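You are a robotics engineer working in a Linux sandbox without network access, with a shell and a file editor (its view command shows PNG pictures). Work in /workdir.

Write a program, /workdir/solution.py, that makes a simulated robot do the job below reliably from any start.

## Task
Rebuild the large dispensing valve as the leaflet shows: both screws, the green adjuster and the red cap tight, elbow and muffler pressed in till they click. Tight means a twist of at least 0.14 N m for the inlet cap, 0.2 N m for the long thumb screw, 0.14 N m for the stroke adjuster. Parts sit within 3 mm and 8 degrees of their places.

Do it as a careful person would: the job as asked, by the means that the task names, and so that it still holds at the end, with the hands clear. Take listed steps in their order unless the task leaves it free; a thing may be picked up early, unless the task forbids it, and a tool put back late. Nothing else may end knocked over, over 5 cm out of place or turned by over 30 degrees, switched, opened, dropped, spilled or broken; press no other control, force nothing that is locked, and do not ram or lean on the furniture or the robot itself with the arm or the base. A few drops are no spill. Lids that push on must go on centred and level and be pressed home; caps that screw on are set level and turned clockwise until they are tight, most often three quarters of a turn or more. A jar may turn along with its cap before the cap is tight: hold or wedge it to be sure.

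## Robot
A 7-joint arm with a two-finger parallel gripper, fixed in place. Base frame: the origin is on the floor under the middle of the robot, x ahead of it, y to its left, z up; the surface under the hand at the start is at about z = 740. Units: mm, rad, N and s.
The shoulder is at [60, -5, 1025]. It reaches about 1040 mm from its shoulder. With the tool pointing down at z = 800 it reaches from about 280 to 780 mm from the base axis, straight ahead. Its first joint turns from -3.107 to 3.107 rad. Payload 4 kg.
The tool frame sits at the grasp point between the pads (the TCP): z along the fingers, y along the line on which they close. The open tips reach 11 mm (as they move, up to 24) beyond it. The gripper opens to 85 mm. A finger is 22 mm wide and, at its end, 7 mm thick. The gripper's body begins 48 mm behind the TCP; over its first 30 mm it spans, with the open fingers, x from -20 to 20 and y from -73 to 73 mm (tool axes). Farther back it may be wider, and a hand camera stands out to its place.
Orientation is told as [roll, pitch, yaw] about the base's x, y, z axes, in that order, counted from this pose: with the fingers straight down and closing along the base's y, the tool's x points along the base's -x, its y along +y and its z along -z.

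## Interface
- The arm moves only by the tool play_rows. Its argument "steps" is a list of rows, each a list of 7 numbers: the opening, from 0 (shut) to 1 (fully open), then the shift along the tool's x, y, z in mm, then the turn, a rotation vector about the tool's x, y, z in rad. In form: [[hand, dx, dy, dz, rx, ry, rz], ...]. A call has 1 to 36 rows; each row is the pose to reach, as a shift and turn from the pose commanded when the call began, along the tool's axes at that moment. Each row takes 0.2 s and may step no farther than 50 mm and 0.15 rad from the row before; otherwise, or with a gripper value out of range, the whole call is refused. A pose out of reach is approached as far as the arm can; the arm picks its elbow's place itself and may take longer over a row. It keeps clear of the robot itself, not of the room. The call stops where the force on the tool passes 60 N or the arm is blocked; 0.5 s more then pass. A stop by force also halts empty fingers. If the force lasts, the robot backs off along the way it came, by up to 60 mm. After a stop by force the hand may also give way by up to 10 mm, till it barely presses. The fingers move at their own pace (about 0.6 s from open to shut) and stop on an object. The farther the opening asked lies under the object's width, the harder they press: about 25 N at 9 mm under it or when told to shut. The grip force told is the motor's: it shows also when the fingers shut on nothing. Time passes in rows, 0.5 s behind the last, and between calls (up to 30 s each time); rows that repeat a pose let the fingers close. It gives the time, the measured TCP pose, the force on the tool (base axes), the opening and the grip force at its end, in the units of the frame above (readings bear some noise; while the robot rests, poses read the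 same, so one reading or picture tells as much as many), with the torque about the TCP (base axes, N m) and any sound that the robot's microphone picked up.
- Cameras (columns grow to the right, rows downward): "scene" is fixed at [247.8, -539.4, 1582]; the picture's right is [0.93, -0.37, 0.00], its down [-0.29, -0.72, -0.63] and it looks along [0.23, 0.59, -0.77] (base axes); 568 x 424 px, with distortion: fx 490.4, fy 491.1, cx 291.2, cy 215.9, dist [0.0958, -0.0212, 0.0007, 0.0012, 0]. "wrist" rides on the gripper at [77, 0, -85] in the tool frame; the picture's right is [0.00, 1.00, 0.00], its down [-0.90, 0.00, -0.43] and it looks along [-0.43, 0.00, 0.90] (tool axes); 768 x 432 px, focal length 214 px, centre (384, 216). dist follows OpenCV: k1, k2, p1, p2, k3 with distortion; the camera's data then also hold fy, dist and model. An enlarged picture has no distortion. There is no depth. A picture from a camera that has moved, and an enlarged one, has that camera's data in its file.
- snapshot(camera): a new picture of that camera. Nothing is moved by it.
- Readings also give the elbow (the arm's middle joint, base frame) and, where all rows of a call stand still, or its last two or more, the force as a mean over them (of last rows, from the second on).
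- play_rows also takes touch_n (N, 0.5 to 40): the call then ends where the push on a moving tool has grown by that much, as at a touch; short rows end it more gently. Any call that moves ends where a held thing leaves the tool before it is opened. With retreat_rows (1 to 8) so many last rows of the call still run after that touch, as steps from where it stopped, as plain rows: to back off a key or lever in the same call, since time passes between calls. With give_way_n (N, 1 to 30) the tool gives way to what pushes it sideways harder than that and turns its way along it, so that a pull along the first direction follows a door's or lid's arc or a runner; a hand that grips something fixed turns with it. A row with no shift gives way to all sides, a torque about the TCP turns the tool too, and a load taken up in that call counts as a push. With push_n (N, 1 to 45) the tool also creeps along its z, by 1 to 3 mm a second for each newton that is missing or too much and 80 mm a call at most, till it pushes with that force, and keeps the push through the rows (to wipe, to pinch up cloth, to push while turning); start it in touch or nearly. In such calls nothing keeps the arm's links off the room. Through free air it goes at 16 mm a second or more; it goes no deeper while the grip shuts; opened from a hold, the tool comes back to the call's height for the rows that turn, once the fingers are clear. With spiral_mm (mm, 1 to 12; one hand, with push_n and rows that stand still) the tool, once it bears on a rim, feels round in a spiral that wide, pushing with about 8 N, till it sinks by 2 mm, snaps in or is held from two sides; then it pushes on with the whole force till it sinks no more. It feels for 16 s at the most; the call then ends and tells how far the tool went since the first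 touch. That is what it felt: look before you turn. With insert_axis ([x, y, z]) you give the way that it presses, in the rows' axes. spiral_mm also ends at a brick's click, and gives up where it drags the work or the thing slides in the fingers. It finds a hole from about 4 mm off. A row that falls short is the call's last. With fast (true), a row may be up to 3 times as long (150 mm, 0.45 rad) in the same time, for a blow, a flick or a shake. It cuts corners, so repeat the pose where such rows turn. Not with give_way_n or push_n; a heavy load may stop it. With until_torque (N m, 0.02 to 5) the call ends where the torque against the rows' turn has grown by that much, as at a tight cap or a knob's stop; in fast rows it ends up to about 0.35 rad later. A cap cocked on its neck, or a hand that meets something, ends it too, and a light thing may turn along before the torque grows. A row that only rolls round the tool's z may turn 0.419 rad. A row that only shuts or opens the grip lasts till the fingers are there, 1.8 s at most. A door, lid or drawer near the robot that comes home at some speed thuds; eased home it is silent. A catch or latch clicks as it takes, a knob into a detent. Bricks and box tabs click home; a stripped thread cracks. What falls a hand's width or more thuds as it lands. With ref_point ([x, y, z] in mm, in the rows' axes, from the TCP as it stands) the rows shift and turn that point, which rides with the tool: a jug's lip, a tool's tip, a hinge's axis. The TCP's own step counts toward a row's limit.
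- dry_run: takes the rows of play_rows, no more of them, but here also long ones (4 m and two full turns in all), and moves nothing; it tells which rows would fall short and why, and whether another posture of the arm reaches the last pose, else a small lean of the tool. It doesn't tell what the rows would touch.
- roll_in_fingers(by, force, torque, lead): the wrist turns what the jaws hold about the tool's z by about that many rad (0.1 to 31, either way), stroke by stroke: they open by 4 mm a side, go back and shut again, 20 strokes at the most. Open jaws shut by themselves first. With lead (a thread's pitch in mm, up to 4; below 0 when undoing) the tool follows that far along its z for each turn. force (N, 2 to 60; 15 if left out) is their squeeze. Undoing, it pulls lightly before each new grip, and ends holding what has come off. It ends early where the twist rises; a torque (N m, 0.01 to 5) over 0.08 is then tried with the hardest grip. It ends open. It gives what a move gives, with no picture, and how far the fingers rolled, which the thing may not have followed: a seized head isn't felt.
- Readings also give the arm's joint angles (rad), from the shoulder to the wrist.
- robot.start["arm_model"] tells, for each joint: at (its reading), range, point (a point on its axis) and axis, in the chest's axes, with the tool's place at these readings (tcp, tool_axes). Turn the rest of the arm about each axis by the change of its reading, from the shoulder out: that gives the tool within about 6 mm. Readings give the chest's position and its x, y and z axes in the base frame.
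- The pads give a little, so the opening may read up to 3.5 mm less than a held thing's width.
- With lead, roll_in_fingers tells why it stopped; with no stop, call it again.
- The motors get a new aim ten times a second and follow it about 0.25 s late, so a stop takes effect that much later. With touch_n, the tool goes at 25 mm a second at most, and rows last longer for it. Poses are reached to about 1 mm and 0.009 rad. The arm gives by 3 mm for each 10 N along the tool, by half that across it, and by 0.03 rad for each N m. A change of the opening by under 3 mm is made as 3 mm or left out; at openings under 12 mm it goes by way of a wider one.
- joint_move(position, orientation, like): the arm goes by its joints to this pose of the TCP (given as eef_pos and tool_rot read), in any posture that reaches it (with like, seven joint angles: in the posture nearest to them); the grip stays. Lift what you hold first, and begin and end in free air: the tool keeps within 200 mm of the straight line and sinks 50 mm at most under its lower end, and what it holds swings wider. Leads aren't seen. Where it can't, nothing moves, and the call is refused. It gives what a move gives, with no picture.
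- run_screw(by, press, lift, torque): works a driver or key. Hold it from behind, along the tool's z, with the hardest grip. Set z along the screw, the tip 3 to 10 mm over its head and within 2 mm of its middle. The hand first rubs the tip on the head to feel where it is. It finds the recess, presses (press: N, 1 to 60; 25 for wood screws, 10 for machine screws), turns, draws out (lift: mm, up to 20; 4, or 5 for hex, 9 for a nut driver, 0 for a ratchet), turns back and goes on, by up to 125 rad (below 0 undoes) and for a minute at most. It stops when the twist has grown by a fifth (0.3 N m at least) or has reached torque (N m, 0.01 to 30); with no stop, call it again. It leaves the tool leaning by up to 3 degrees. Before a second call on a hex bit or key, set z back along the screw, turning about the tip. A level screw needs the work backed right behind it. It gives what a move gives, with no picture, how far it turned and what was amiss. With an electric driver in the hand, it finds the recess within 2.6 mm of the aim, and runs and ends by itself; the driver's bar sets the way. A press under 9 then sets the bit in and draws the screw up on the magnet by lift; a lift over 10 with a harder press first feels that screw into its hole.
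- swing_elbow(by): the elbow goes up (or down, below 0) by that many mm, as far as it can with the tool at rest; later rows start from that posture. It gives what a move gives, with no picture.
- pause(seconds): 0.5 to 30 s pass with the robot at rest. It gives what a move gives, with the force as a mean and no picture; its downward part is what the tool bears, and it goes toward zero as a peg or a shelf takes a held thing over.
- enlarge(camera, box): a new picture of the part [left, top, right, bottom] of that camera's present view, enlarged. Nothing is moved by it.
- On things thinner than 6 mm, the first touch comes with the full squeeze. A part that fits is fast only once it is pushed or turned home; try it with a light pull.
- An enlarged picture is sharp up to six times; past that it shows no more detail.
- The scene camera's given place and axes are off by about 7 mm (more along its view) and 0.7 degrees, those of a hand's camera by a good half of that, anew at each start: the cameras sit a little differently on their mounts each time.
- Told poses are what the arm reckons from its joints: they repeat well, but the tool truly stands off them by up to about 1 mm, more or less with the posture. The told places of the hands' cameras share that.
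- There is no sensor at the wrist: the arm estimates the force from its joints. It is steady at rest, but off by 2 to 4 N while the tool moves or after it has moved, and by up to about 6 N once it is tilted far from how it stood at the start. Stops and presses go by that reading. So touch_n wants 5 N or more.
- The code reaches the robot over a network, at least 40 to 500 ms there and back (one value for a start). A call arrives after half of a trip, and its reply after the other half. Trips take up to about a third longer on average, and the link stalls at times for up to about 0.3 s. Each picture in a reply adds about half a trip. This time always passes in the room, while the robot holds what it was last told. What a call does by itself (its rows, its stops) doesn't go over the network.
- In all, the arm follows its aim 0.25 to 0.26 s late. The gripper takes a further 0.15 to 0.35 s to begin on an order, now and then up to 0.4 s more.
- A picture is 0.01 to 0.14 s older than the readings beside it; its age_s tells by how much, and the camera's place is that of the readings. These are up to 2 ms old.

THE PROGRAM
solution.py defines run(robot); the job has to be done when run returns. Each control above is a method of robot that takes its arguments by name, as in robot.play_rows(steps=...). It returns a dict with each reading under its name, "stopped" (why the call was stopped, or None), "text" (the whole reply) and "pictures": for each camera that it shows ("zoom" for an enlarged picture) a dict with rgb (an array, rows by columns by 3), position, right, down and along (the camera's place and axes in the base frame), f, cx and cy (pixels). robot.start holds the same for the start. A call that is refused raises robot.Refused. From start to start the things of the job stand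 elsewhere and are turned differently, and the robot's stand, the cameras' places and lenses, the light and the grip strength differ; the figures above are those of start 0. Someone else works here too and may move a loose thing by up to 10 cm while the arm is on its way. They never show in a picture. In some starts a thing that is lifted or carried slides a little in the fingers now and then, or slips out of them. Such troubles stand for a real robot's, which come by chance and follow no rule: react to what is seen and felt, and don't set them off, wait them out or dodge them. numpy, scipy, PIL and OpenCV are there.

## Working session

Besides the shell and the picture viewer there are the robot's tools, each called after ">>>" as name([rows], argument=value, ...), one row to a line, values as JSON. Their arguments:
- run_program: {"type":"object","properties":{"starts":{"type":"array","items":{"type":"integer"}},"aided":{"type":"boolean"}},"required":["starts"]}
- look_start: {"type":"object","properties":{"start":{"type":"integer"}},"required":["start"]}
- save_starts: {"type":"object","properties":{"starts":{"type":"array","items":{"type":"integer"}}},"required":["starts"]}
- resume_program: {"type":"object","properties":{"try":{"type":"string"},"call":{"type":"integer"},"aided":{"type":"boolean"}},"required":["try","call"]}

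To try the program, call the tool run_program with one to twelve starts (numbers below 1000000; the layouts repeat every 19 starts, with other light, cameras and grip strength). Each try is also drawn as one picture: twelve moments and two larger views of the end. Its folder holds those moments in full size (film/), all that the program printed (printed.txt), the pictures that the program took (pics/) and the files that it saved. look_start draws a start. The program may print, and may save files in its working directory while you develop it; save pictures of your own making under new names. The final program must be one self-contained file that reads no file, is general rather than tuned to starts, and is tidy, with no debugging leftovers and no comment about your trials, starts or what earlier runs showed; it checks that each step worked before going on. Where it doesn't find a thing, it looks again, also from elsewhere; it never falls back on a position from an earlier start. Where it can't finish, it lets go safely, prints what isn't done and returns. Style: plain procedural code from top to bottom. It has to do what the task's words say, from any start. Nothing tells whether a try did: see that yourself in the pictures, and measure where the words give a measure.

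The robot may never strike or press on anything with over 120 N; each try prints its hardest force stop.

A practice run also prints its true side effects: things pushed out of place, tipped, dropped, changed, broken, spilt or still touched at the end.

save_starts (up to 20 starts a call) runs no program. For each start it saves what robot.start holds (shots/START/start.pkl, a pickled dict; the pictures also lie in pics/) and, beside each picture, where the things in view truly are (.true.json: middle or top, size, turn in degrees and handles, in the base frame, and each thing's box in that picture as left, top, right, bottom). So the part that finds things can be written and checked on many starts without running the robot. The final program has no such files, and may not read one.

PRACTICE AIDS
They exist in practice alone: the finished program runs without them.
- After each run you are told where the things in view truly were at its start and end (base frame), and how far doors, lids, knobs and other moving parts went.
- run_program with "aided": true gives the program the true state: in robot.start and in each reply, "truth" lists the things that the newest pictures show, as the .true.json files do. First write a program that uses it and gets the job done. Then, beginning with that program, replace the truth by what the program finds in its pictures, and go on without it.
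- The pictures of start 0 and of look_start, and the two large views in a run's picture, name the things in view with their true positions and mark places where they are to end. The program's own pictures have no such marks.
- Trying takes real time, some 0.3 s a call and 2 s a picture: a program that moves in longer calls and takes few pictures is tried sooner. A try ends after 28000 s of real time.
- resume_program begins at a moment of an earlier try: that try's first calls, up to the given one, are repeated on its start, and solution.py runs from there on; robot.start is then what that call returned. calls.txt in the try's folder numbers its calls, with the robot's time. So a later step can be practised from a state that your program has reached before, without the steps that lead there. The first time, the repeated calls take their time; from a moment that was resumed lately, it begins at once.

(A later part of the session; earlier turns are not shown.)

```bash
cd /workdir && cat src/d_fit.py src/e_arm.py
```

```text
# ---------------------------------------------------------------- fitting shapes to pictures

def project(view, points):
    local = unapply(view.pose, points)
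    return local[..., :2] / np.maximum(local[..., 2:], 1.0) * view.f + view.centre


def on_plane(view, pixels, z):
    """Where the rays through pixels meet the level plane at height z."""
    flat = (np.asarray(pixels, float) - view.centre) / view.f
    rays = np.concatenate([flat, np.ones(flat.shape[:-1] + (1,))], -1) @ view.pose[:3, :3].T
    return view.pose[:3, 3] + rays * (z - view.pose[2, 3]) / np.minimum(rays[..., 2:], -1e-3)


def in_frame(view, pixels, margin=3):
    return ((pixels > margin) & (pixels < np.array(view.rgb.shape[1::-1]) - 1 - margin)).all(axis=-1)


def pixels_per_mm(view, point):
    return view.f / unapply(view.pose, point)[2]


def sample(image, pixels):
    flat = pixels.reshape(-1, pixels.shape[-2], 2).astype(np.float32)
    values = cv2.remap(image, flat[..., 0], flat[..., 1], cv2.INTER_LINEAR, borderMode=cv2.BORDER_CONSTANT)
    return values.reshape(pixels.shape[:-1] + image.shape[2:])


def lookup(image, pixels):
    """The values of a plane picture at the nearest pixels; 0 outside it."""
    columns, rows = np.clip(np.round(pixels).astype(int) + 1, 0, np.array(image.shape[::-1]) + 1).T
    return np.pad(image, 1)[rows, columns]


def edge_field(view, blur):
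    """The picture's edges as (cos, sin) of twice their direction, about 1 long on a clear edge."""
    if blur not in view.fields:
        smooth = cv2.GaussianBlur(np.sqrt(view.rgb.astype(np.float32) + 8), (0, 0), blur)
        dx, dy = (cv2.Sobel(smooth, cv2.CV_32F, *order) / 8 for order in ((1, 0), (0, 1)))
        xx, yy, xy = (dx * dx).sum(axis=2), (dy * dy).sum(axis=2), (dx * dy).sum(axis=2)
        floor = max(4 * float(np.median(xx + yy)), (0.16 / blur) ** 2)
        scale = cv2.dilate(xx + yy, np.ones((2 * round(1.2 * blur) + 1,) * 2, np.uint8)) + floor
        view.fields[blur] = SimpleNamespace(smooth=smooth, floor=floor,
                                            turns=np.dstack([xx - yy, 2 * xy]) / scale[..., None])
    return view.fields[blur]


def silhouette(view, solids, pose, margin):
    """The pixels that placed solids cover, with a margin in mm."""
    mask = np.zeros(view.rgb.shape[:2], np.uint8)
    for solid in solids:
        corners = apply(pose @ solid.pose, solid.corners)
        if unapply(view.pose, corners)[:, 2].min() > 10:
            rim = cv2.convexHull(np.round(project(view, corners)).astype(np.int32))
            cv2.fillConvexPoly(mask, rim, 1)
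            cv2.polylines(mask, [rim], True, 1, max(1, round(2 * margin * pixels_per_mm(view, corners.mean(axis=0)))))
    return mask > 0


def uncovered(view, points, covers):
    """Which points none of some placed models hides from the camera."""
    shown = np.ones(len(points), bool)
    for model, pose in covers:
        holes = [mouth for mouth in model.holes if mouth.facing > 0]
        shown[shown] = in_sight(model, unapply(pose, points[shown]), unapply(pose, view.pose[:3, 3]), holes)
        if pose is view.tool and shown.any():
            behind = lookup(silhouette(view, model.solids, pose, 0.3), project(view, points))
            shown &= ~behind | (unapply(pose, points)[:, 2] < 30)
    return shown


def seen_edges(view, model, pose, covers=()):
    """A placed model's visible edge points, their pixels and their normals in the picture."""
    points, along = outline(model, unapply(pose, view.pose[:3, 3]))
    points, along = apply(pose, points), along @ pose[:3, :3].T
    pixels = project(view, points)
    step = project(view, points + 0.1 * along) - pixels
    keep = (np.linalg.norm(step, axis=1) > 0.03 * pixels_per_mm(view, pose[:3, 3])) & uncovered(view, points, covers)
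    return points[keep], pixels[keep], unit(step[keep])[:, ::-1] * [1, -1]


def edge_scores(view, pixels, normals, shifts, blur):
    """How well the edges match the picture, for each shift (in pixels) of them all."""
    moved = pixels + shifts[:, None]
    turns = np.c_[normals[:, 0] ** 2 - normals[:, 1] ** 2, 2 * normals[:, 0] * normals[:, 1]]
    total = (sample(edge_field(view, blur).turns, moved) * turns).sum(axis=(1, 2))
    return total / np.maximum(in_frame(view, moved).sum(axis=1), 0.6 * len(pixels) + 1)


def edge_offsets(view, pixels, normals, reach):
    """How far along each normal the nearest clear edge lies, and how clear it is (0 to 1)."""
    field = edge_field(view, 1.0)
    steps = np.arange(-reach - 1.5, reach + 1.6, 0.5)
    values = sample(field.smooth, pixels[:, None] + steps[:, None] * normals[:, None])
    slope = np.linalg.norm(values[:, 2:] - values[:, :-2], axis=2)
    before, here, after = slope[:, :-2], slope[:, 1:-1], slope[:, 2:]
    clear = here ** 2 / (here ** 2 + field.floor) * (here >= before) * (here > after)
    best = (clear * here ** 0.3 * np.exp(-(steps[2:-2] / reach) ** 2)).argmax(axis=1)
    before, here, after, clear = (values[np.arange(len(best)), best] for values in (before, here, after, clear))
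    offsets = steps[2:-2][best] + 0.25 * (after - before) / np.maximum(2 * here - before - after, 1e-6)
    return offsets * (clear > 0), clear * in_frame(view, pixels, reach + 2)


def edge_equations(view, model, pose, reach, covers=()):
    """For each edge point: its place, its miss in pixels, that miss per mm of motion, and a weight."""
    points, pixels, normals = seen_edges(view, model, pose, covers)
    keep = in_frame(view, pixels)
    if keep.sum() < 8:
        return np.zeros((0, 3)), np.zeros(0), np.zeros((0, 3)), np.zeros(0)
    points, pixels, normals = points[keep], pixels[keep], normals[keep]
    misses, clear = edge_offsets(view, pixels, normals, reach)
    local = unapply(view.pose, points)
    rates = np.c_[normals, -(normals * local[:, :2]).sum(axis=1) / local[:, 2]] * view.f / local[:, 2:]
    return points, misses, rates @ view.pose[:3, :3].T, clear / (1 + (2.5 * misses / reach) ** 2) ** 2


def moved_by(pose, motion, frame):
    """The pose after a shift and a turn (six numbers) along and about a frame's axes."""
    return frame @ pose_of(motion[:3], spin(motion[3:])) @ np.linalg.inv(frame) @ pose


def refine(views, model, pose, spread, frame=None, reaches=(5, 4, 3, 2, 2), covers=(), prior=None):
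    """Fits a pose to the edges; spread tells how far it may stray from the prior, in the frame's axes.

    Returns the pose and the share of the model's edges that the pictures bear out.
    """
    frame = pose_of(pose[:3, 3]) if frame is None else frame
    prior = pose if prior is None else prior
    stiffness = np.diag(np.array(spread, float) ** -2)
    for reach in reaches:
        stray = np.linalg.inv(frame) @ pose @ np.linalg.inv(prior) @ frame
        matrix = stiffness.copy()
        pull = -stiffness @ np.r_[stray[:3, 3], Rotation.from_matrix(stray[:3, :3]).as_rotvec()]
        matches = [np.zeros(1)]
        for view in views:
            points, misses, rates, weights = edge_equations(view, model, pose, reach, covers)
            rates = rates @ frame[:3, :3]
            rows = np.c_[rates, np.cross(unapply(frame, points), rates)]
            matrix += 0.3 * (rows.T * weights) @ rows
            pull += 0.3 * (rows.T * weights) @ misses
            matches.append(np.sqrt(weights))
        pose = moved_by(pose, np.linalg.solve(matrix, pull), frame)
    return pose, float(np.concatenate(matches).mean())


def grid_shifts(reach, step):
    ticks = np.arange(-round(reach / step), round(reach / step) + 1) * step
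    shifts = np.stack(np.meshgrid(ticks, ticks), -1).reshape(-1, 2)
    return shifts[np.hypot(*shifts.T) <= reach + 0.5 * step]


def search(view, model, poses, reach, covers=(), across=np.eye(3)[:2]):
    """The best of some poses, each tried all over a disc (radius reach, spanned by across)."""
    scale = pixels_per_mm(view, poses[0][:3, 3])
    blur = float(np.clip(round(reach * scale / 25), 1, 3))
    shifts = grid_shifts(reach, max(1.2 * blur / scale, reach / 24)) @ across
    best, best_score = poses[0], -1.0
    for pose in poses:
        points, pixels, normals = seen_edges(view, model, pose, covers)
        if len(points) < 8:
            continue
        middle, some = points.mean(axis=0), slice(None, None, 1 + len(points) // 260)
        in_picture = project(view, middle + shifts) - project(view, middle)
        scores = edge_scores(view, pixels[some], normals[some], in_picture, blur)
        if scores.max() > best_score:
            best, best_score = pose_of(shifts[scores.argmax()]) @ pose, float(scores.max())
    return best, best_score



# ---------------------------------------------------------------- the arm and what it may hit

TABLE, LOOKOUT, LOOSE_HEIGHT = 740.0, 1035.0, 62.0
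SHOULDER = np.array([60.0, 0.0, 1025.0])
UPPER_ARM, FOREARM, WRIST = 420.8, 314.4, 310.0
NEAREST, FARTHEST = 250.0, 727.0
FULLY_OPEN = 85.3
DOWN = np.diag([-1.0, 1.0, -1.0])


class Unfinished(Exception):
    """Raised where the job can't be taken any further."""


def tool_pose(place, yaw, tilt=0.0):
    """The fingers close along a level line; a tilt above 0 points them towards the camera's side."""
    return pose_of(place, spin(yaw * UP) @ spin([0, tilt, 0]) @ DOWN)


HOME = tool_pose((400, 0, 1100), PI)


def yaw_of(tool):
    return heading(tool[:3, 1]) - PI / 2


def tilt_of(tool):
    return math.atan2(tool[2, 0], -tool[2, 2])


def bearing(place):
    return heading(np.asarray(place)[:2] - SHOULDER[:2])


def roll_of(tool):
    """The yaw as the arm feels it: its last joint is at its limits near 0 and a full turn."""
    return (yaw_of(tool) - bearing(tool[:3, 3])) % (2 * PI)


def raised(pose, height):
    return pose_of(height * UP) @ pose


def turned_about(pose, place, angle):
    return moved_by(pose, np.r_[0, 0, 0, angle * UP], pose_of(place))


def apart(one, other):
    """The distance and the angle between two poses."""
    return (float(np.linalg.norm(one[:3, 3] - other[:3, 3])),
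            float(Rotation.from_matrix(one[:3, :3].T @ other[:3, :3]).magnitude()))


def tool_now():
    return pose_of(state.reply["eef_pos"], Rotation.from_euler("xyz", state.reply["tool_rot"]).as_matrix() @ DOWN)


def wrist_of(tool):
    return tool[:3, 3] - WRIST * tool[:3, 2] - SHOULDER


def reachable(tool):
    """Whether the arm gets there with its elbow up and its wrist's joints well inside their ranges."""
    wrist = wrist_of(tool)
    span = np.linalg.norm(wrist)
    if not NEAREST - 1 < span < FARTHEST + 1:
        return False
    across = unit(np.cross(UP, wrist))
    forearm = spin(across * math.acos((FOREARM ** 2 + span ** 2 - UPPER_ARM ** 2) / (2 * FOREARM * span))) @ wrist / span
    hinge = unit(np.cross(forearm, tool[:3, 2]))
    return bool(forearm @ tool[:3, 2] > math.cos(1.9) and hinge @ across > -0.1 and hinge @ tool[:3, 1] < 0.9
                and math.cos(roll_of(tool)) < 0.9)


def within_reach(tool):
    """The pose, drawn towards the shoulder or pushed away from it, and then straightened, as far as the arm needs."""
    for share in np.linspace(0, 1, 11):
        eased = between(tool, tool_pose(tool[:3, 3], yaw_of(tool)), share) if share else tool
        wrist = wrist_of(eased)
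        level = np.linalg.norm(wrist[:2])
        limits = np.sqrt(np.maximum(np.array([NEAREST, FARTHEST]) ** 2 - wrist[2] ** 2, 0))
        eased = pose_of(np.r_[wrist[:2] * (np.clip(level, *limits) / level - 1), 0]) @ eased
        if reachable(eased):
            break
    return eased


def tip_reach(width):
    """How far the fingertips reach beyond the TCP at an opening."""
    return math.sqrt(57.5 ** 2 - (width / 2 - 5.7) ** 2) - 33.0


def link(half_width, thickness, start, end):
    """A bar of the gripper between two points (y, z) of the tool's frame."""
    bar = block(None, (-half_width, half_width), (-thickness / 2, thickness / 2), (0, math.dist(start, end)))
    bar.pose = pose_of((0, *start), spin([math.atan2(start[0] - end[0], end[1] - start[1]), 0, 0])) @ bar.pose
    return bar


@functools.lru_cache(maxsize=256)
def fingers(width):
    """The pads and their linkage at an opening."""
    half, tip = width / 2, tip_reach(width)
    swing = 0.57 - math.asin((half - 5.7) / 57.5)
    knuckle = (30.6 + 31.8 * math.cos(swing), -86.5 + 31.8 * math.sin(swing))
    bars = [(11, 7.5, (half + 3.75, tip), (half + 3.75, tip - 37.5)), (13.5, 9, (half + 5, tip - 19), (half + 28, tip - 52)),
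            (20, 12, (half + 7.5, tip - 40), (13, -77)), (13.5, 14, (half + 24, tip - 48), knuckle)]
    return SimpleNamespace(holes=(), solids=[link(x, thickness, *np.multiply(ends, (side, 1)))
                                             for side in (-1, 1) for x, thickness, *ends in bars])


OPEN_PADS = shape([block(None, (-11.4, 11.4), sorted((43.1 * side, 49 * side)), (-26.2, 11.15)) for side in (-1, 1)])
HAND_BODY = [block(None, (-16, 16), (-62, 62), (-100, -64)), block(None, (-43, 43), (-43, 43), (-140, -63)),
             block(None, (-62, -30), (-30, 30), (-115, -68)), block(None, (40, 104), (-24, 24), (-125, -66)),
             block(None, (-48, 80), (-48, 48), (-190, -135)), turned(None, (52, -370), (52, -135))]


def lowest(solids, pose):
    return min(apply(pose @ solid.pose, solid.corners)[:, 2].min() for solid in solids)


def obstacles(*without):
    """Points all over the things in the room, but for those named."""
    return np.vstack([state.clutter] + [apply(thing.pose, thing.model.hull[::2])
                                        for name, thing in state.things.items() if name not in without])


def room_round(solids, pose, points):
    """The least gap between placed solids and the points, up to 25 mm."""
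    corners = np.vstack([apply(pose @ solid.pose, solid.corners) for solid in solids])
    near = points[((points > corners.min(axis=0) - 25) & (points < corners.max(axis=0) + 25)).all(axis=1)]
    return float(min(gap_to(solid, unapply(pose, near)).min(initial=25) for solid in solids))


def hand_room(tool, width, points):
    """The room round the hand at a pose; its body is to keep farther off than its fingers."""
    if lowest(HAND_BODY, tool) < TABLE + 6:
        return -1.0
    return min(room_round(fingers(width).solids, tool, points), room_round(HAND_BODY, tool, points) - 5)


def order(control, **arguments):
    """Calls one of the robot's controls, and keeps its reply and whether it heard a catch take."""
    state.reply = getattr(state.robot, control)(**arguments)
    state.clicked = state.clicked or "snap" in (state.reply.get("heard") or "")
    state.aim = tool_now()


def play(poses, **options):
    """Takes the tool through the poses, a row each; tells whether it went all the way."""
    for first in range(0, len(poses), 20):
        steps = np.linalg.inv(state.aim) @ np.array(poses[first:first + 20])
        rows = np.c_[np.full(len(steps), state.opening / FULLY_OPEN), steps[:, :3, 3],
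                     Rotation.from_matrix(steps[:, :3, :3]).as_rotvec()]
        order("play_rows", steps=rows.tolist(), **options)
        last = poses[first + len(steps) - 1]
        off, askew = apart(last, tool_now())
        if state.reply["stopped"] or off > 6 or askew > 0.04:
            return False
        state.aim = last
    return True


def between(one, other, share):
    turn = Rotation.from_matrix(one[:3, :3].T @ other[:3, :3]).as_rotvec()
    return pose_of(one[:3, 3] + share * (other[:3, 3] - one[:3, 3]), one[:3, :3] @ spin(share * turn))


def straight(one, other, step):
    distance, angle = apart(one, other)
    count = max(1, math.ceil(max(distance / step, angle / 0.12)))
    return [between(one, other, (k + 1) / count) for k in range(count)]


def glide(goal, step=20.0, **options):
    """Moves in a straight line, by at most that many mm a row."""
    return play(straight(state.aim, goal, step) + [goal], **options)


def arc(start, goal, height):
    """Poses that lead up to a height, round the shoulder and down to the goal, keeping the last joint in range."""
    ends = np.array([[np.linalg.norm(tool[:2, 3] - SHOULDER[:2]), bearing(tool[:3, 3]), roll_of(tool)]
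                     for tool in (start, goal)])
    ends[0][2] += 2 * PI * round((state.reply["joint angles"][6] + PI - ends[0][2]) / (2 * PI))
    leans = [pose_of(axes=spin(-yaw_of(tool) * UP) @ tool[:3, :3]) for tool in (start, goal)]
    marks = [raised(start, rise) for rise in np.linspace(0, height - start[2, 3], 5)]
    for share in np.linspace(0, 1, 25):
        radius, angle, roll = ends[0] + share * (ends[1] - ends[0])
        place = [SHOULDER[0] + radius * math.cos(angle), radius * math.sin(angle), height]
        marks.append(pose_of(place, spin((angle + roll) * UP)) @ between(*leans, share))
    marks += [raised(goal, rise) for rise in np.linspace(height - goal[2, 3], 0, 5)]
    marks = [start] + [within_reach(mark) for mark in marks[1:-1]] + [goal]
    lengths = np.cumsum([0] + [max(np.divide(apart(a, b), (40, 0.12))) + 1e-6 for a, b in zip(marks, marks[1:])])
    places = np.interp(np.linspace(0, lengths[-1], math.ceil(lengths[-1]) + 1)[1:-1], lengths, np.arange(len(marks)))
    return [between(marks[int(place)], marks[int(place) + 1], place % 1) for place in places] + [goal]


def route(goal):
    """The lowest arc to a pose that keeps the hand and its load clear, or else the roomiest."""
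    points = obstacles(state.held)
    load = state.things[state.held].model.solids if state.held else None

    def room(tool):
        gap = hand_room(tool, max(state.opening, state.reply["gripper_width"]), points)
        return min(gap, room_round(load, tool @ state.grip, points)) if load else gap

    least_height = max(state.aim[2, 3], goal[2, 3])
    if np.linalg.norm(goal[:2, 3] - state.aim[:2, 3]) > 30 or apart(state.aim, goal)[1] > 0.3:
        hanging = max(tool[2, 3] - lowest(load, tool @ state.grip) for tool in (state.aim, goal)) if load else 0
        least_height = max(least_height, TABLE + LOOSE_HEIGHT + max(hanging, 30))
    wanted = min(15.0, room(state.aim) - 1, room(goal) - 1)
    best, best_room = None, -np.inf
    for rise in (0, 20, 40, 60, 90, 120, 160, 210, 270):
        poses = arc(state.aim, goal, least_height + rise)
        least = min(room(tool) for tool in straight(state.aim, poses[0], 20) + poses)
        if least > best_room + 1 or least >= wanted:
            best, best_room = poses, least
        if least >= wanted:
            break
    if best_room < wanted: note("tight travel", best_room, wanted)
    return best + [goal]


def travel(goal):
    """Goes to a pose, by way of home where the arm's posture keeps it from there; tells whether it got there."""
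    arrived = play(route(goal))
    if not arrived: note("travel cut", state.reply["stopped"], apart(goal, tool_now()), np.array(state.reply["joint angles"]), goal, state.reply["text"])
    if not arrived and not state.reply["stopped"]:
        play(route(within_reach(raised(state.aim, max(0.0, HOME[2, 3] - state.aim[2, 3])))))
        unwind()
        arrived = play(route(goal))
        if not arrived: note("travel cut again", state.reply["stopped"], apart(goal, tool_now()), np.array(state.reply["joint angles"]), goal, state.reply["text"])
    state.aim = between(state.aim, tool_now(), 0.5)
    return arrived


def unwind():
    """Goes home by the joints, into the posture that has the elbow up and the wrist's joints mid-range."""
    try:
        order("joint_move", position=HOME[:3, 3].tolist(), orientation=[0, 0, PI], like=[0, 0.1, 0, 1.5, 0, 1.5, 0])
        note("unwound", np.array(state.reply["joint angles"]), state.aim, state.reply["stopped"])
    except state.robot.Refused as reason:
        note("REFUSED", reason)


def set_opening(width):
    state.opening = float(np.clip(width, 0, FULLY_OPEN))
    play([state.aim])


def force_now():
    return np.array(state.reply["contact_force"])
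```

```bash
cd /workdir && cat src/f_look.py src/g_find.py
```

```text
# ---------------------------------------------------------------- taking pictures

def look(points, margin=10.0):
    """A picture from the hand, enlarged to hold the points and a margin (in mm) round them."""
    wide = SimpleNamespace(pose=tool_now() @ state.camera, f=state.focal, centre=state.frame / 2)
    pixels = project(wide, points)
    spans = np.ptp(pixels, axis=0) + 2 * margin * abs(pixels_per_mm(wide, np.mean(points, axis=0)))
    half = np.clip(max(spans / state.frame), 1 / 6, 1) * state.frame / 2
    middle = np.clip((pixels.min(axis=0) + pixels.max(axis=0)) / 2, half, state.frame - half)
    return enlarged(middle, half)


def told_camera(picture):
    """The camera's pose as a picture tells it, less the height by which it tops what the tool's readings imply."""
    axes = Rotation.from_matrix(np.transpose([picture["right"], picture["down"], picture["along"]])).as_matrix()
    return pose_of(picture["position"] - 1.1 * UP, axes)


def enlarged(middle, half):
    reply = state.robot.enlarge(camera="wrist", box=np.r_[middle - half, middle + half].tolist())
    picture = reply["pictures"]["zoom"]
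    tool = told_camera(picture) @ np.linalg.inv(state.mount)
    return SimpleNamespace(rgb=picture["rgb"], f=picture["f"], centre=np.array([picture["cx"], picture["cy"]]) - 0.5,
                           tool=tool, pose=tool @ state.camera, fields={}, maps=None,
                           truth=reply.get("truth"),
                           covers=[(fingers(state.reply["gripper_width"]), tool)])


def viewpoint(target, yaw, slant, distance):
    """The tool's pose that shows a point from a distance, along a ray that slants from upright."""
    tool = tool_pose((0, 0, 0), yaw, 0.36 - slant)
    ray = tool[:3, :3] @ [-math.sin(0.36), 0, math.cos(0.36)]
    return pose_of(target - distance * ray - apply(tool, state.camera[:3, 3])) @ tool


def look_from(points, yaw, slant, distance, margin):
    """Takes the camera to a viewpoint, farther off where the hand lacks room, and gives a picture of the points."""
    middle, others = (points.min(axis=0) + points.max(axis=0)) / 2, obstacles()
    for farther in range(0, 400, 25):
        tool = viewpoint(middle, yaw, slant, distance)
        tool = within_reach(raised(tool, farther))
        if hand_room(tool, state.opening, others) > 15:
            break
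    travel(tool)
    return look(points, margin)


def sighting(view, model, pose, covers=()):
    """A model's edge points (in its frame) with the pixels that show them, after a free fit to a picture."""
    for _ in range(2):
        pose, match = refine([view], model, pose, (4, 4, 6, 0.015, 0.015, 0.015), None, (4, 3, 2, 2), covers)
    points, pixels, normals = seen_edges(view, model, pose, covers)
    offsets, clear = edge_offsets(view, pixels, normals, 2)
    weights = clear / (1 + (1.25 * offsets) ** 2) ** 2
    return SimpleNamespace(view=view, match=match, points=unapply(pose, points), normals=normals,
                           pixels=pixels + offsets[:, None] * normals,
                           weights=np.sqrt(weights / (weights.sum() + 1e-9)) / pixels_per_mm(view, pose[:3, 3]))


def misses_in(sight, pose):
    """How far a sighting's points miss their edges, with the model at a pose and the camera as it is now reckoned."""
    sight.view.pose = sight.view.tool @ state.camera
    return ((project(sight.view, apply(pose, sight.points)) - sight.pixels) * sight.normals).sum(axis=1) * sight.weights


def calibrate(valve, wides):
    """Finds the valve's place, and the camera's on the hand, from all round the valve and from the open fingers."""
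    views, of_valve, of_pads, rough = [], [], [], valve.pose
    for quarters, slant, distance in ((1, 0.6, 300), (1, 0.1, 180), (2, 0.1, 330), (2, 0.55, 210), (3, 0.6, 300), (3, 0.1, 180)):
        view = look_from(hull_of(valve), quarters * PI / 2, slant, distance, 10)
        ray = unit(rough[:3, 3] - view.pose[:3, 3])
        pose = search(view, valve.model, [pose_of(depth * ray) @ rough for depth in range(-15, 16, 3)], 18, view.covers)[0]
        of_valve.append(sighting(view, valve.model, pose, view.covers))
        views.append(view)

    def misfit(x):
        state.camera = state.mount @ pose_of(x[:3], spin(x[3:6]))
        valve.pose = turned_about(pose_of(x[6:9]) @ rough, rough[:3, 3], x[9])
        return np.concatenate([x / [4, 4, 8, 0.01, 0.01, 0.01, 20, 20, 0.2, 0.1]]
                              + [4.5 * misses_in(sight, valve.pose) for sight in of_valve if sight.match > 0.4]
                              + [5 * misses_in(sight, sight.view.tool) for sight in of_pads if sight.match > 0.4])

    def settle():
        misfit(optimize.least_squares(misfit, np.zeros(10), x_scale="jac").x)
        note("mount", np.linalg.inv(state.mount) @ state.camera, "valve", valve.pose, np.array([s.match for s in of_valve]), np.array([np.linalg.norm(misses_in(s, valve.pose)) for s in of_valve] + [np.linalg.norm(misses_in(s, s.view.tool)) for s in of_pads[:2]]))
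        for view in views + wides:
            view.pose = view.tool @ state.camera

    settle()
    of_valve = [sighting(view, valve.model, valve.pose, view.covers) for view in views]
    of_pads = [sighting(view, OPEN_PADS, view.tool) for view in wides]
    settle()
    for view in views: shot(view, "cal", (valve.model, valve.pose))
    return sum(sight.match > 0.4 for sight in of_valve) >= 4


def survey(shift):
    """Enlarged pictures that cover the table in reach, and a wide one from each of their places.

    A shift of 1 or -1 moves the pictures' borders and shows everything under another angle.
    """
    tiles, wides = [], []
    columns = [-310, 20, 350][::1 if state.aim[1, 3] < 0 else -1]
    for x in (310, 480, 650, 820):
        for y in columns:
            middle = np.array([x + 35 * shift, y + 45 * shift, TABLE])
            tool = viewpoint(middle, PI + 0.15 * shift, (690 - x) / 1100 + 0.25 * shift, 400)
            travel(within_reach(raised(tool, max(0.0, LOOKOUT - tool[2, 3]))))
            tiles.append(look(middle + CORNERS * [125, 225, 0], 0))
            wides.append(enlarged(state.frame / 2, state.frame / 2))
        columns.reverse()
    return tiles, wides


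# ---------------------------------------------------------------- finding things

# Colours as ranges of log(red / green), log(blue / green) and log(green), each less that of the table's wood.
COLOURS = {
    "wood": (-0.06, 0.07, -0.09, 0.09, -0.9, 0.3), "red": (0.17, 3, -0.1, 0.6, -3, 3),
    "orange": (0.11, 0.6, -2, -0.08, -3, 3), "yellow": (-0.2, 0.08, -3, -0.15, -0.1, 3),
    "brass": (-0.22, 0.16, -0.9, -0.07, -3, 3), "tan": (-0.14, 0.04, -0.25, 0.04, 0.06, 3),
    "green": (-3, -0.19, -1, 0.08, -3, 3), "blue": (-3, -0.17, 0.3, 3, -3, 3),
    "white": (-0.25, 0, 0.04, 0.36, -0.2, 3), "dark": (-0.3, 0.05, 0.02, 0.4, -5, -0.25),
    "slate": (-0.3, 0.07, -0.06, 0.4, -5, -0.15), "metal": (-0.26, 0.02, 0.0, 0.36, -5, 3),
    "cream": (-0.25, -0.08, -0.25, 0.1, 0.05, 3), "bleached wood": (-0.3, 0.07, -0.09, 0.085, -0.9, 0.7),
}
STAND_LEAN = 0.45
IN_GLARE = {"brass": "white", "slate": "white", "yellow": "cream"}


def tints(view):
    logs = np.log(cv2.GaussianBlur(view.rgb.astype(np.float32), (0, 0), 0.8) + 6)
    return np.dstack([logs[..., 0] - logs[..., 1], logs[..., 2] - logs[..., 1], logs[..., 1]])


def learn_wood(views):
    """The tint of the table: the commonest warm one in the pictures."""
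    values = np.vstack([tints(view)[::6, ::6, :2].reshape(-1, 2) for view in views])
    values = values[values[:, 0] - values[:, 1] > 0.12]
    state.wood = np.median(values, axis=0)


def colour_map(view, colour):
    """How well each pixel fits a colour, in per cent."""
    if not view.maps:
        values = tints(view) - np.r_[state.wood, 0].astype(np.float32)
        small = values[::4, ::4]
        wooden = (np.hypot(small[..., 0], small[..., 1]) < 0.08).astype(np.float32) + 1e-6
        light = cv2.blur(small[..., 2] * wooden, (45, 45)) + 0.02 * np.average(small[..., 2], weights=wooden)
        values[..., 2] -= cv2.resize(light / (cv2.blur(wooden, (45, 45)) + 0.02), values.shape[1::-1])
        view.maps = {"tints": np.int16(1000 * values)}
    if colour not in view.maps:
        low, high = np.float32(1000 * np.reshape(COLOURS[colour], (3, 2)).T)
        inside = np.minimum(view.maps["tints"] - low, high - view.maps["tints"]) / np.float32([0.6, 0.8, 1.4])
        view.maps[colour] = np.uint8(np.clip(50 + np.minimum.reduce(cv2.split(inside)), 0, 100))
        if colour in IN_GLARE:
            view.maps[colour] = np.maximum(view.maps[colour], np.uint8(0.4 * colour_map(view, IN_GLARE[colour])))
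        if colour == "wood":
            view.maps[colour] = np.maximum(view.maps[colour], colour_map(view, "bleached wood") * (view.rgb[..., 0] > 245))
    return view.maps[colour]


def mean_fit(view, colour, points):
    """The mean fit of a colour over points (last axis but one), leaving out those that the picture misses."""
    pixels = project(view, points)
    shown = in_frame(view, pixels, 0)
    return (sample(colour_map(view, colour), pixels) / 100 * shown).sum(axis=-1) / np.maximum(
        shown.sum(axis=-1), 0.7 * shown.shape[-1])


def colour_score(view, points, colours):
    """How well coloured points agree with the picture; a rare colour counts for more than its share."""
    kinds, counts = np.unique(colours, return_counts=True)
    fits = [mean_fit(view, colour, points[..., colours == colour, :]) for colour in kinds]
    return np.exp(np.average(np.log(np.array(fits) + 0.05), axis=0, weights=np.sqrt(counts)))


def explained(view, things, margin):
    """The pixels that the fingers and known things cover."""
    placed = view.covers + [(thing.model, thing.pose) for thing in things]
    return np.any([silhouette(view, model.solids, pose, margin) for model, pose in placed], axis=0)


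def likeness(view, model, pose, covers):
    """How well a placed model agrees with a picture in its edges and in its colours."""
    _, pixels, normals = seen_edges(view, model, pose, covers)
    skin = apply(pose, model.skin)
    shown = in_sight(model, model.skin, unapply(pose, view.pose[:3, 3])) & uncovered(view, skin, covers)
    if len(pixels) < 8 or shown.sum() < 8:
        return 0.0, 0.0
    blur = 1.0 if pixels_per_mm(view, pose[:3, 3]) < 3.5 else 2.0
    return (max(0.0, float(edge_scores(view, pixels, normals, np.zeros((1, 2)), blur)[0])),
            float(colour_score(view, skin[shown], model.colours[shown])))


def covers_round(view, thing):
    """The fingers and the other things that may hide a thing from the camera."""
    near = spatial.cKDTree(hull_of(thing)[::10, :2])
    return view.covers + [(other.model, other.pose) for name, other in state.things.items() if other is not thing
                          and name != state.held and near.query(hull_of(other)[::10, :2])[0].min() < 70]


def wood_round(view, thing, taken):
    """The share of wood just outside a thing's outline."""
    inner, outer = (silhouette(view, thing.model.solids, thing.pose, margin) for margin in (2.5, 5.5))
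    return float(np.r_[colour_map(view, "wood")[outer & ~inner & ~taken] / 100, 0.5].mean())


def new_thing(kind, pose):
    return SimpleNamespace(kind=kind, model=MODELS[kind], pose=pose)


def hull_of(thing):
    return apply(thing.pose, thing.model.hull)


def middle_of(thing):
    return apply(thing.pose, thing.model.hull.mean(axis=0))


def is_round(thing):
    """Whether a thing, as it stands, looks the same from all sides."""
    return abs(thing.pose[2, 2]) > 0.9 and all(solid.radii is not None and not solid.pose[:3, 3].any()
                                                for solid in thing.model.solids)


def edges_near(view):
    """For each of twelve directions in a picture, how clear an edge that runs so lies within 3 mm of each pixel."""
    if "edges" not in view.maps:
        size = 2 * round(3 * view.f / (view.pose[2, 3] - TABLE)) + 1
        disc = cv2.getStructuringElement(cv2.MORPH_ELLIPSE, (size, size))
        view.maps["edges"] = np.array([np.int8(cv2.dilate(edge_field(view, 1.0).turns @ np.float32([cos, sin]), disc))
                                       for cos, sin, _ in -100 * circle(1, 0, PI / 6)[0]])
    return view.maps["edges"]


def stencil(thing):
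    """Points on a resting thing's edges, round it, and on its skin (the one deepest in its main colour first)."""
    eye, mix = unapply(thing.pose, 900 * UP), np.random.default_rng(0).permutation
    shown = in_sight(thing.model, thing.model.skin, eye)
    skin, colours = apply(thing.pose, thing.model.skin[shown]), thing.model.colours[shown]
    edges, along = outline(thing.model, eye)
    edges, along = apply(thing.pose, edges), along @ thing.pose[:3, :3].T
    level = mix(np.flatnonzero(np.abs(along[:, 2]) < 0.7))[:40]
    names, counts = np.unique(colours, return_counts=True)
    main = colours == names[counts.argmax()]
    depth = spatial.cKDTree(np.vstack([edges, skin[~main]])[:, :2]).query(skin[:, :2])[0]
    chosen = np.concatenate([[(depth * main).argmax()]] + [mix(np.flatnonzero(colours == name))[:16] for name in names])
    grid = grid_shifts(np.linalg.norm(edges[:, :2], axis=1).max() + 9, 2)
    fence = mix(grid[np.abs(spatial.cKDTree(hull_of(thing)[:, :2]).query(grid)[0] - 7) < 1])[:20]
    return SimpleNamespace(points=skin[chosen], colours=colours[chosen], edges=edges[level], along=along[level],
                           fence=np.c_[fence, np.full(len(fence), 10)], width=np.ptp(edges[:, :2], axis=0).min())


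def edge_fit(view, places, edges, along):
    """The mean fit of a picture's edges to those of a stencil, at each of its places."""
    middle = places.mean(axis=0)
    steps = project(view, middle + edges + along) - project(view, middle + edges)
    maps = edges_near(view)
    directions = np.round(np.arctan2(steps[:, 1], steps[:, 0]) / PI * len(maps)).astype(int) % len(maps)
    x, y, z = (np.float32(places[:, 0] - view.pose[:3, 3]) @ axis.astype(np.float32)[:, None] + np.float32(edges @ axis)
               for axis in view.pose[:3, :3].T)
    columns, rows = ((value / z * np.float32(view.f) + np.float32(centre + 0.5)).astype(np.int32)
                     for value, centre in zip((x, y), view.centre))
    shown = (columns > 0) & (columns < maps.shape[2]) & (rows > 0) & (rows < maps.shape[1])
    fits = maps.take((directions * maps.shape[1] + rows) * maps.shape[2] + columns, mode="clip")
    return (fits * shown).sum(axis=1) / np.maximum(shown.sum(axis=1), 0.75 * len(edges)) / 100


def rough_guesses(views, masks, kind, rest):
    """The likeliest poses of a resting thing in some pictures, by its colours and its edges."""
    marks, all_round, found = stencil(new_thing(kind, rest)), is_round(new_thing(kind, rest)), []
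    for view, taken in zip(views, masks):
        scale = view.f / (view.pose[2, 3] - TABLE)
        wood = cv2.blur(colour_map(view, "wood"), (15, 15)) > 85
        to_wood = cv2.distanceTransform(np.uint8(~wood), cv2.DIST_L2, 3) / scale - 10
        likely = ((colour_map(view, marks.colours[0]) > 25) | all_round) & ~taken & (to_wood < marks.width)
        stride = round(scale * np.clip(marks.width / 7, 2.5, 4))
        pixels = np.argwhere(likely[::stride, ::stride])[:, ::-1] * stride
        anchors = on_plane(view, pixels, TABLE + marks.points[0, 2])
        for yaw in [0] if all_round else np.arange(40) * PI / 20:
            turn = spin(yaw * UP)
            places = (anchors - turn @ marks.points[0])[:, None]
            if len(places):
                scores = np.maximum(edge_fit(view, places, marks.edges @ turn.T, marks.along @ turn.T), 0) ** 2
                best = np.argsort(-scores)[:300 if all_round else 60]
                scores = scores[best] * np.sqrt(colour_score(view, places[best] + marks.points @ turn.T, marks.colours)
                                                * mean_fit(view, "wood", places[best] + marks.fence @ turn.T))
                found += [(scores[k], view, taken, new_thing(kind, pose_of(places[best[k], 0], turn) @ rest))
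                          for k in np.argsort(-scores)[:10]]
    return found


def fit_resting(view, thing, reach, sway, covers):
    """A resting thing's pose, fitted to a picture from a place and turn that are off by up to reach and sway."""
    turns = [0] if is_round(thing) else np.linspace(-sway, sway, 5)
    pose = search(view, thing.model, [turned_about(thing.pose, middle_of(thing), turn) for turn in turns], reach, covers)[0]
    return refine([view], thing.model, pose, (3, 3, 1e-3, 1e-5, 1e-5, 0.1 if len(turns) > 1 else 1e-5),
                  reaches=(4, 3, 2, 2), covers=covers)[0]


def is_doubted(thing):
    """Whether a close look or the fingers have found nothing of its kind where a thing seems to be."""
    return any(kind == thing.kind and np.linalg.norm(place - middle_of(thing)) < 10 for kind, place in state.doubted)


def credit(view, thing):
    """What a sighting is worth: less if little of the thing is in view, if it is upside down or if it is doubted."""
    points = hull_of(thing)[::5]
    shown = np.mean(in_frame(view, project(view, points)) & uncovered(view, points, view.covers))
    return min(1.0, shown / 0.7) * (0.8 if thing.pose[2, 2] < -0.9 else 1.0) * (0.5 if is_doubted(thing) else 1.0)


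def sightings(views, masks, kind, rests, count=8):
    """Fitted guesses at where a thing is, each with a score from 0 to 1."""
    chosen = []
    for score, view, taken, thing in sorted((guess for rest in rests for guess in rough_guesses(views, masks, kind, rest)),
                                            key=lambda guess: -guess[0]):
        if len(chosen) < count and score > 0.1 and not any(
                seen is view and np.linalg.norm(middle_of(other) - middle_of(thing)) < 15
                and apart(other.pose, thing.pose)[1] < 0.5 for seen, _, other in chosen):
            chosen.append((view, taken, thing))
    for view, taken, thing in chosen:
        thing.pose = fit_resting(view, thing, 7, 0.16, view.covers)
        thing.score = (math.prod(likeness(view, thing.model, thing.pose, view.covers))
                       * wood_round(view, thing, taken) * credit(view, thing))
    return sorted((thing for _, _, thing in chosen), key=lambda thing: -thing.score)


def is_free(thing, others):
    """Whether a thing, and the patch of table under it, keep out of the others."""
    points = hull_of(thing)[::9]
    points = np.array([points, points * [1, 1, 0] + (TABLE + 3) * UP])
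    gaps = [np.min([gap_to(solid, unapply(other.pose, points)) for solid in other.model.solids], axis=(0, 1))
            for other in others]
    return all(np.mean(gap < 3) < 0.25 for gap in gaps)


def is_on_table(place, border):
    """Whether a place lies on the table's top, at least about a border's width (up to 50 mm) from its edge."""
    return np.linalg.norm(state.table_top - place[:2], axis=1).min(initial=np.inf) < 60 - border


def is_in_open(thing):
    """Whether a thing lies where the table was bare."""
    return is_on_table(middle_of(thing), 0) and room_round(thing.model.solids, thing.pose, state.clutter) > 1


def identify(views, wanted, least):
    """Gives each wanted name (with its kind's ways to rest) the best sighting that no better one lays claim to.

    A sighting has to score at least that much or, where the table was bare, a little.
    """
    masks = [explained(view, state.things.values(), 1) for view in views]
    found = [(name, thing) for name, rests in wanted.items() if name not in state.things
             for thing in sightings(views, masks, kind_of(name), rests)]
    for name, thing in sorted(found, key=lambda pair: -pair[1].score):
        if (name not in state.things and thing.score > (0.12 if is_in_open(thing) else least)
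                and is_free(thing, state.things.values())):
            state.things[name] = thing


def kind_of(name):
    return "screw" if name.endswith("screw") else name


def screws_in_rack():
    """The screws that stand in the tall rack's holes; they also show where just the rack is."""
    rack, found = state.things["tall rack"], []
    view = look_from(apply(rack.pose, CORNERS * [80, 15, 60] + 60 * UP), PI, 0.45, 270, 15)
    for mouth in rack.model.holes:
        in_hole = pose_of((mouth.at[0], 0, 4))
        thing = new_thing("screw", rack.pose @ in_hole)
        thing.pose = fit_resting(view, thing, 16, 0, view.covers)
        rack_pose = thing.pose @ np.linalg.inv(in_hole)
        thing.score = math.prod(likeness(view, thing.model, thing.pose, view.covers + [(rack.model, rack_pose)]))
        note("screw in rack", thing.score, thing.pose[:3, 3] - rack.pose[:3, 3])
        if thing.score > 0.15:
            found.append(thing)
            rack.pose = rack_pose
    shot(view, "rack", *[(thing.model, thing.pose) for thing in found], (rack.model, rack.pose))
    return found


def map_room(views):
    """Maps the table's top and the clutter on it: points through which neither wood nor a known thing shows.

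    What is tall there is a leaflet's stand, which leans back.
    """
    ticks = np.arange(200, 1050, 5.0), np.arange(-650, 650, 5.0), TABLE + np.r_[0:41:8, 60:281:20]
    grid = np.stack(np.meshgrid(*map(np.float32, ticks), indexing="ij"), -1)
    blocked, strange = np.ones(grid.shape[:3], bool), np.zeros(grid.shape[:3], bool)
    steepest = np.zeros(grid.shape[:3], np.float32)
    for view in views:
        wood = cv2.medianBlur(np.uint8(colour_map(view, "wood") > 50), 3)
        unknown, open_view = np.uint8(~explained(view, state.things.values(), 5)), ~explained(view, [], 5)
        depths = [cv2.distanceTransform(mask, cv2.DIST_L2, 3) for mask in (wood, unknown)]
        for level in range(grid.shape[2]):
            cells = np.nonzero(blocked[..., level]) + (level,)
            pixels = project(view, grid[cells])
            size = 4 * view.f / np.maximum(unapply(view.pose, grid[cells])[:, 2], 1)
            clear, foreign = (lookup(depth, pixels) > size for depth in depths)
            steep = unit(view.pose[:3, 3] - grid[cells])[:, 2] * lookup(open_view, pixels)
            strange[cells] = np.where(steep > steepest[cells], foreign, strange[cells])
            steepest[cells] = np.maximum(steep, steepest[cells])
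            blocked[cells] = ~clear
    patches = ndimage.label(ndimage.binary_opening(~blocked[..., 0], iterations=3))[0]
    table_top = np.zeros(blocked.shape[:2], np.uint8)
    cells = np.argwhere(patches == np.bincount(patches[patches > 0]).argmax())
    cv2.fillConvexPoly(table_top, cv2.convexHull(cells[:, ::-1].astype(np.int32)), 1)
    solid = blocked & strange & ndimage.binary_erosion(table_top, iterations=5)[..., None]
    tall = ndimage.binary_opening(np.logical_and.accumulate(solid[..., 5:], axis=2)[..., 1:], np.ones((4, 4, 1)))
    for level, z in enumerate(ticks[2][6:]):
        tall[..., level] &= ndimage.shift(solid[..., 5], (round(STAND_LEAN * (z - TABLE) / 5), 0), order=0)
    state.clutter = np.vstack([cells[mask & ~ndimage.binary_erosion(mask)] for cells, mask in
                               ((grid[:, :, 1:6], solid[..., 1:6]), (grid[::2, ::2, 6:], tall[::2, ::2]))])
    state.table_top = grid[::3, ::3, 0, :2][ndimage.binary_erosion(table_top, iterations=12)[::3, ::3]]


def take_stock(shift):
    """Surveys the table and finds on it the valve, the racks, all parts that are still loose and the clutter."""
    tiles, wides = survey(shift)
    if "valve" not in state.things:
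        learn_wood(tiles)
        identify(tiles, {"valve": RESTS["valve"]}, 0.1)
        map_room(tiles + wides)
        if "valve" not in state.things or not calibrate(state.things["valve"], wides):
            state.things = {}
            return
        for view in tiles + wides:
            view.pose = view.tool @ state.camera
    for k, (a, b) in enumerate(zip(tiles, wides) if shift == 0 else ()): dump(a, "t%02d" % k), dump(b, "w%02d" % k)
    loose = [name for name in SOCKETS if name not in state.done]
    state.things = {name: thing for name, thing in state.things.items() if name not in loose}
    for names in (["tall rack", "low rack", "cover", "cylinder", "plate"], [name for name in loose if name in MODELS]):
        identify(tiles, {name: RESTS[name][:2 if name == "elbow" else 1] for name in names}, 0.15)
    if "tall rack" in state.things:
        state.things.update(zip([name for name in loose if kind_of(name) == "screw"], screws_in_rack()))
    identify(tiles, {name: RESTS[kind_of(name)] for name in loose}, 0.3)
    map_room(tiles + wides)
    note("stock", {name: round(thing.score, 2) for name, thing in state.things.items() if thing.score < 0.3}, "missing", [name for name in loose if name not in state.things])


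def refit(view, thing):
    """Fits a resting thing to a close picture, near where it is thought to be; tells whether it is there."""
    covers, poses, fits = covers_round(view, thing), [thing.pose], []
    if thing.kind not in WAYS_UP and is_round(thing):
        poses.append(thing.pose @ RESTS[thing.kind][-1])
    for pose in poses:
        pose = fit_resting(view, new_thing(thing.kind, pose), 12, 0.12, covers)
        edges, colours = likeness(view, thing.model, pose, covers)
        fits.append((edges * math.sqrt(colours) * (0.9 if pose[2, 2] < -0.9 else 1.0), pose))
    score, pose = max(fits, key=lambda fit: fit[0])
    shot(view, "refit " + thing.kind, (thing.model, pose))
    note("refit", thing.kind, np.array([fit[0] for fit in fits]), "moved", pose[:3, 3] - thing.pose[:3, 3])
    true_note(view, thing, pose)
    if score > 0.17:
        thing.pose = pose
    else:
        state.doubted.append((thing.kind, middle_of(thing)))
    return score > 0.17


def look_round(name, place):
    """Looks for a part round a place, from three sides; tells whether it was found."""
    del state.things[name]
    area = np.r_[place[:2], TABLE] + CORNERS * [130, 130, 0]
    for yaw, slant in ((PI, 0.2), (PI / 2, 0.35), (3 * PI / 2, 0.35)):
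        view = look_from(area, bearing(place) + yaw, slant, 330, 0)
        identify([view], {name: RESTS[kind_of(name)]}, 0.25)
        shot(view, "look for " + name, *[(t.model, t.pose) for k, t in state.things.items() if k == name])
        if name in state.things:
            note("found again", name, state.things[name].pose, state.things[name].score)
            return True
    return False


def look_for(name):
    """Finds a part again: where it last rested, then round there or where it strayed to, then all over the table."""
    if name in state.things:
        thing = state.things[name]
        place, state.strayed_to = middle_of(thing) if state.strayed_to is None else state.strayed_to, None
        if (np.linalg.norm((place - middle_of(thing))[:2]) < 25 and not is_doubted(thing)
                and refit(look_from(hull_of(thing), bearing(place) + PI, 0.3, 220, 25), thing)) or look_round(name, place):
            return True
    for shift in (1, -1):
        take_stock(shift)
        if name in state.things:
            return True
    return False
```

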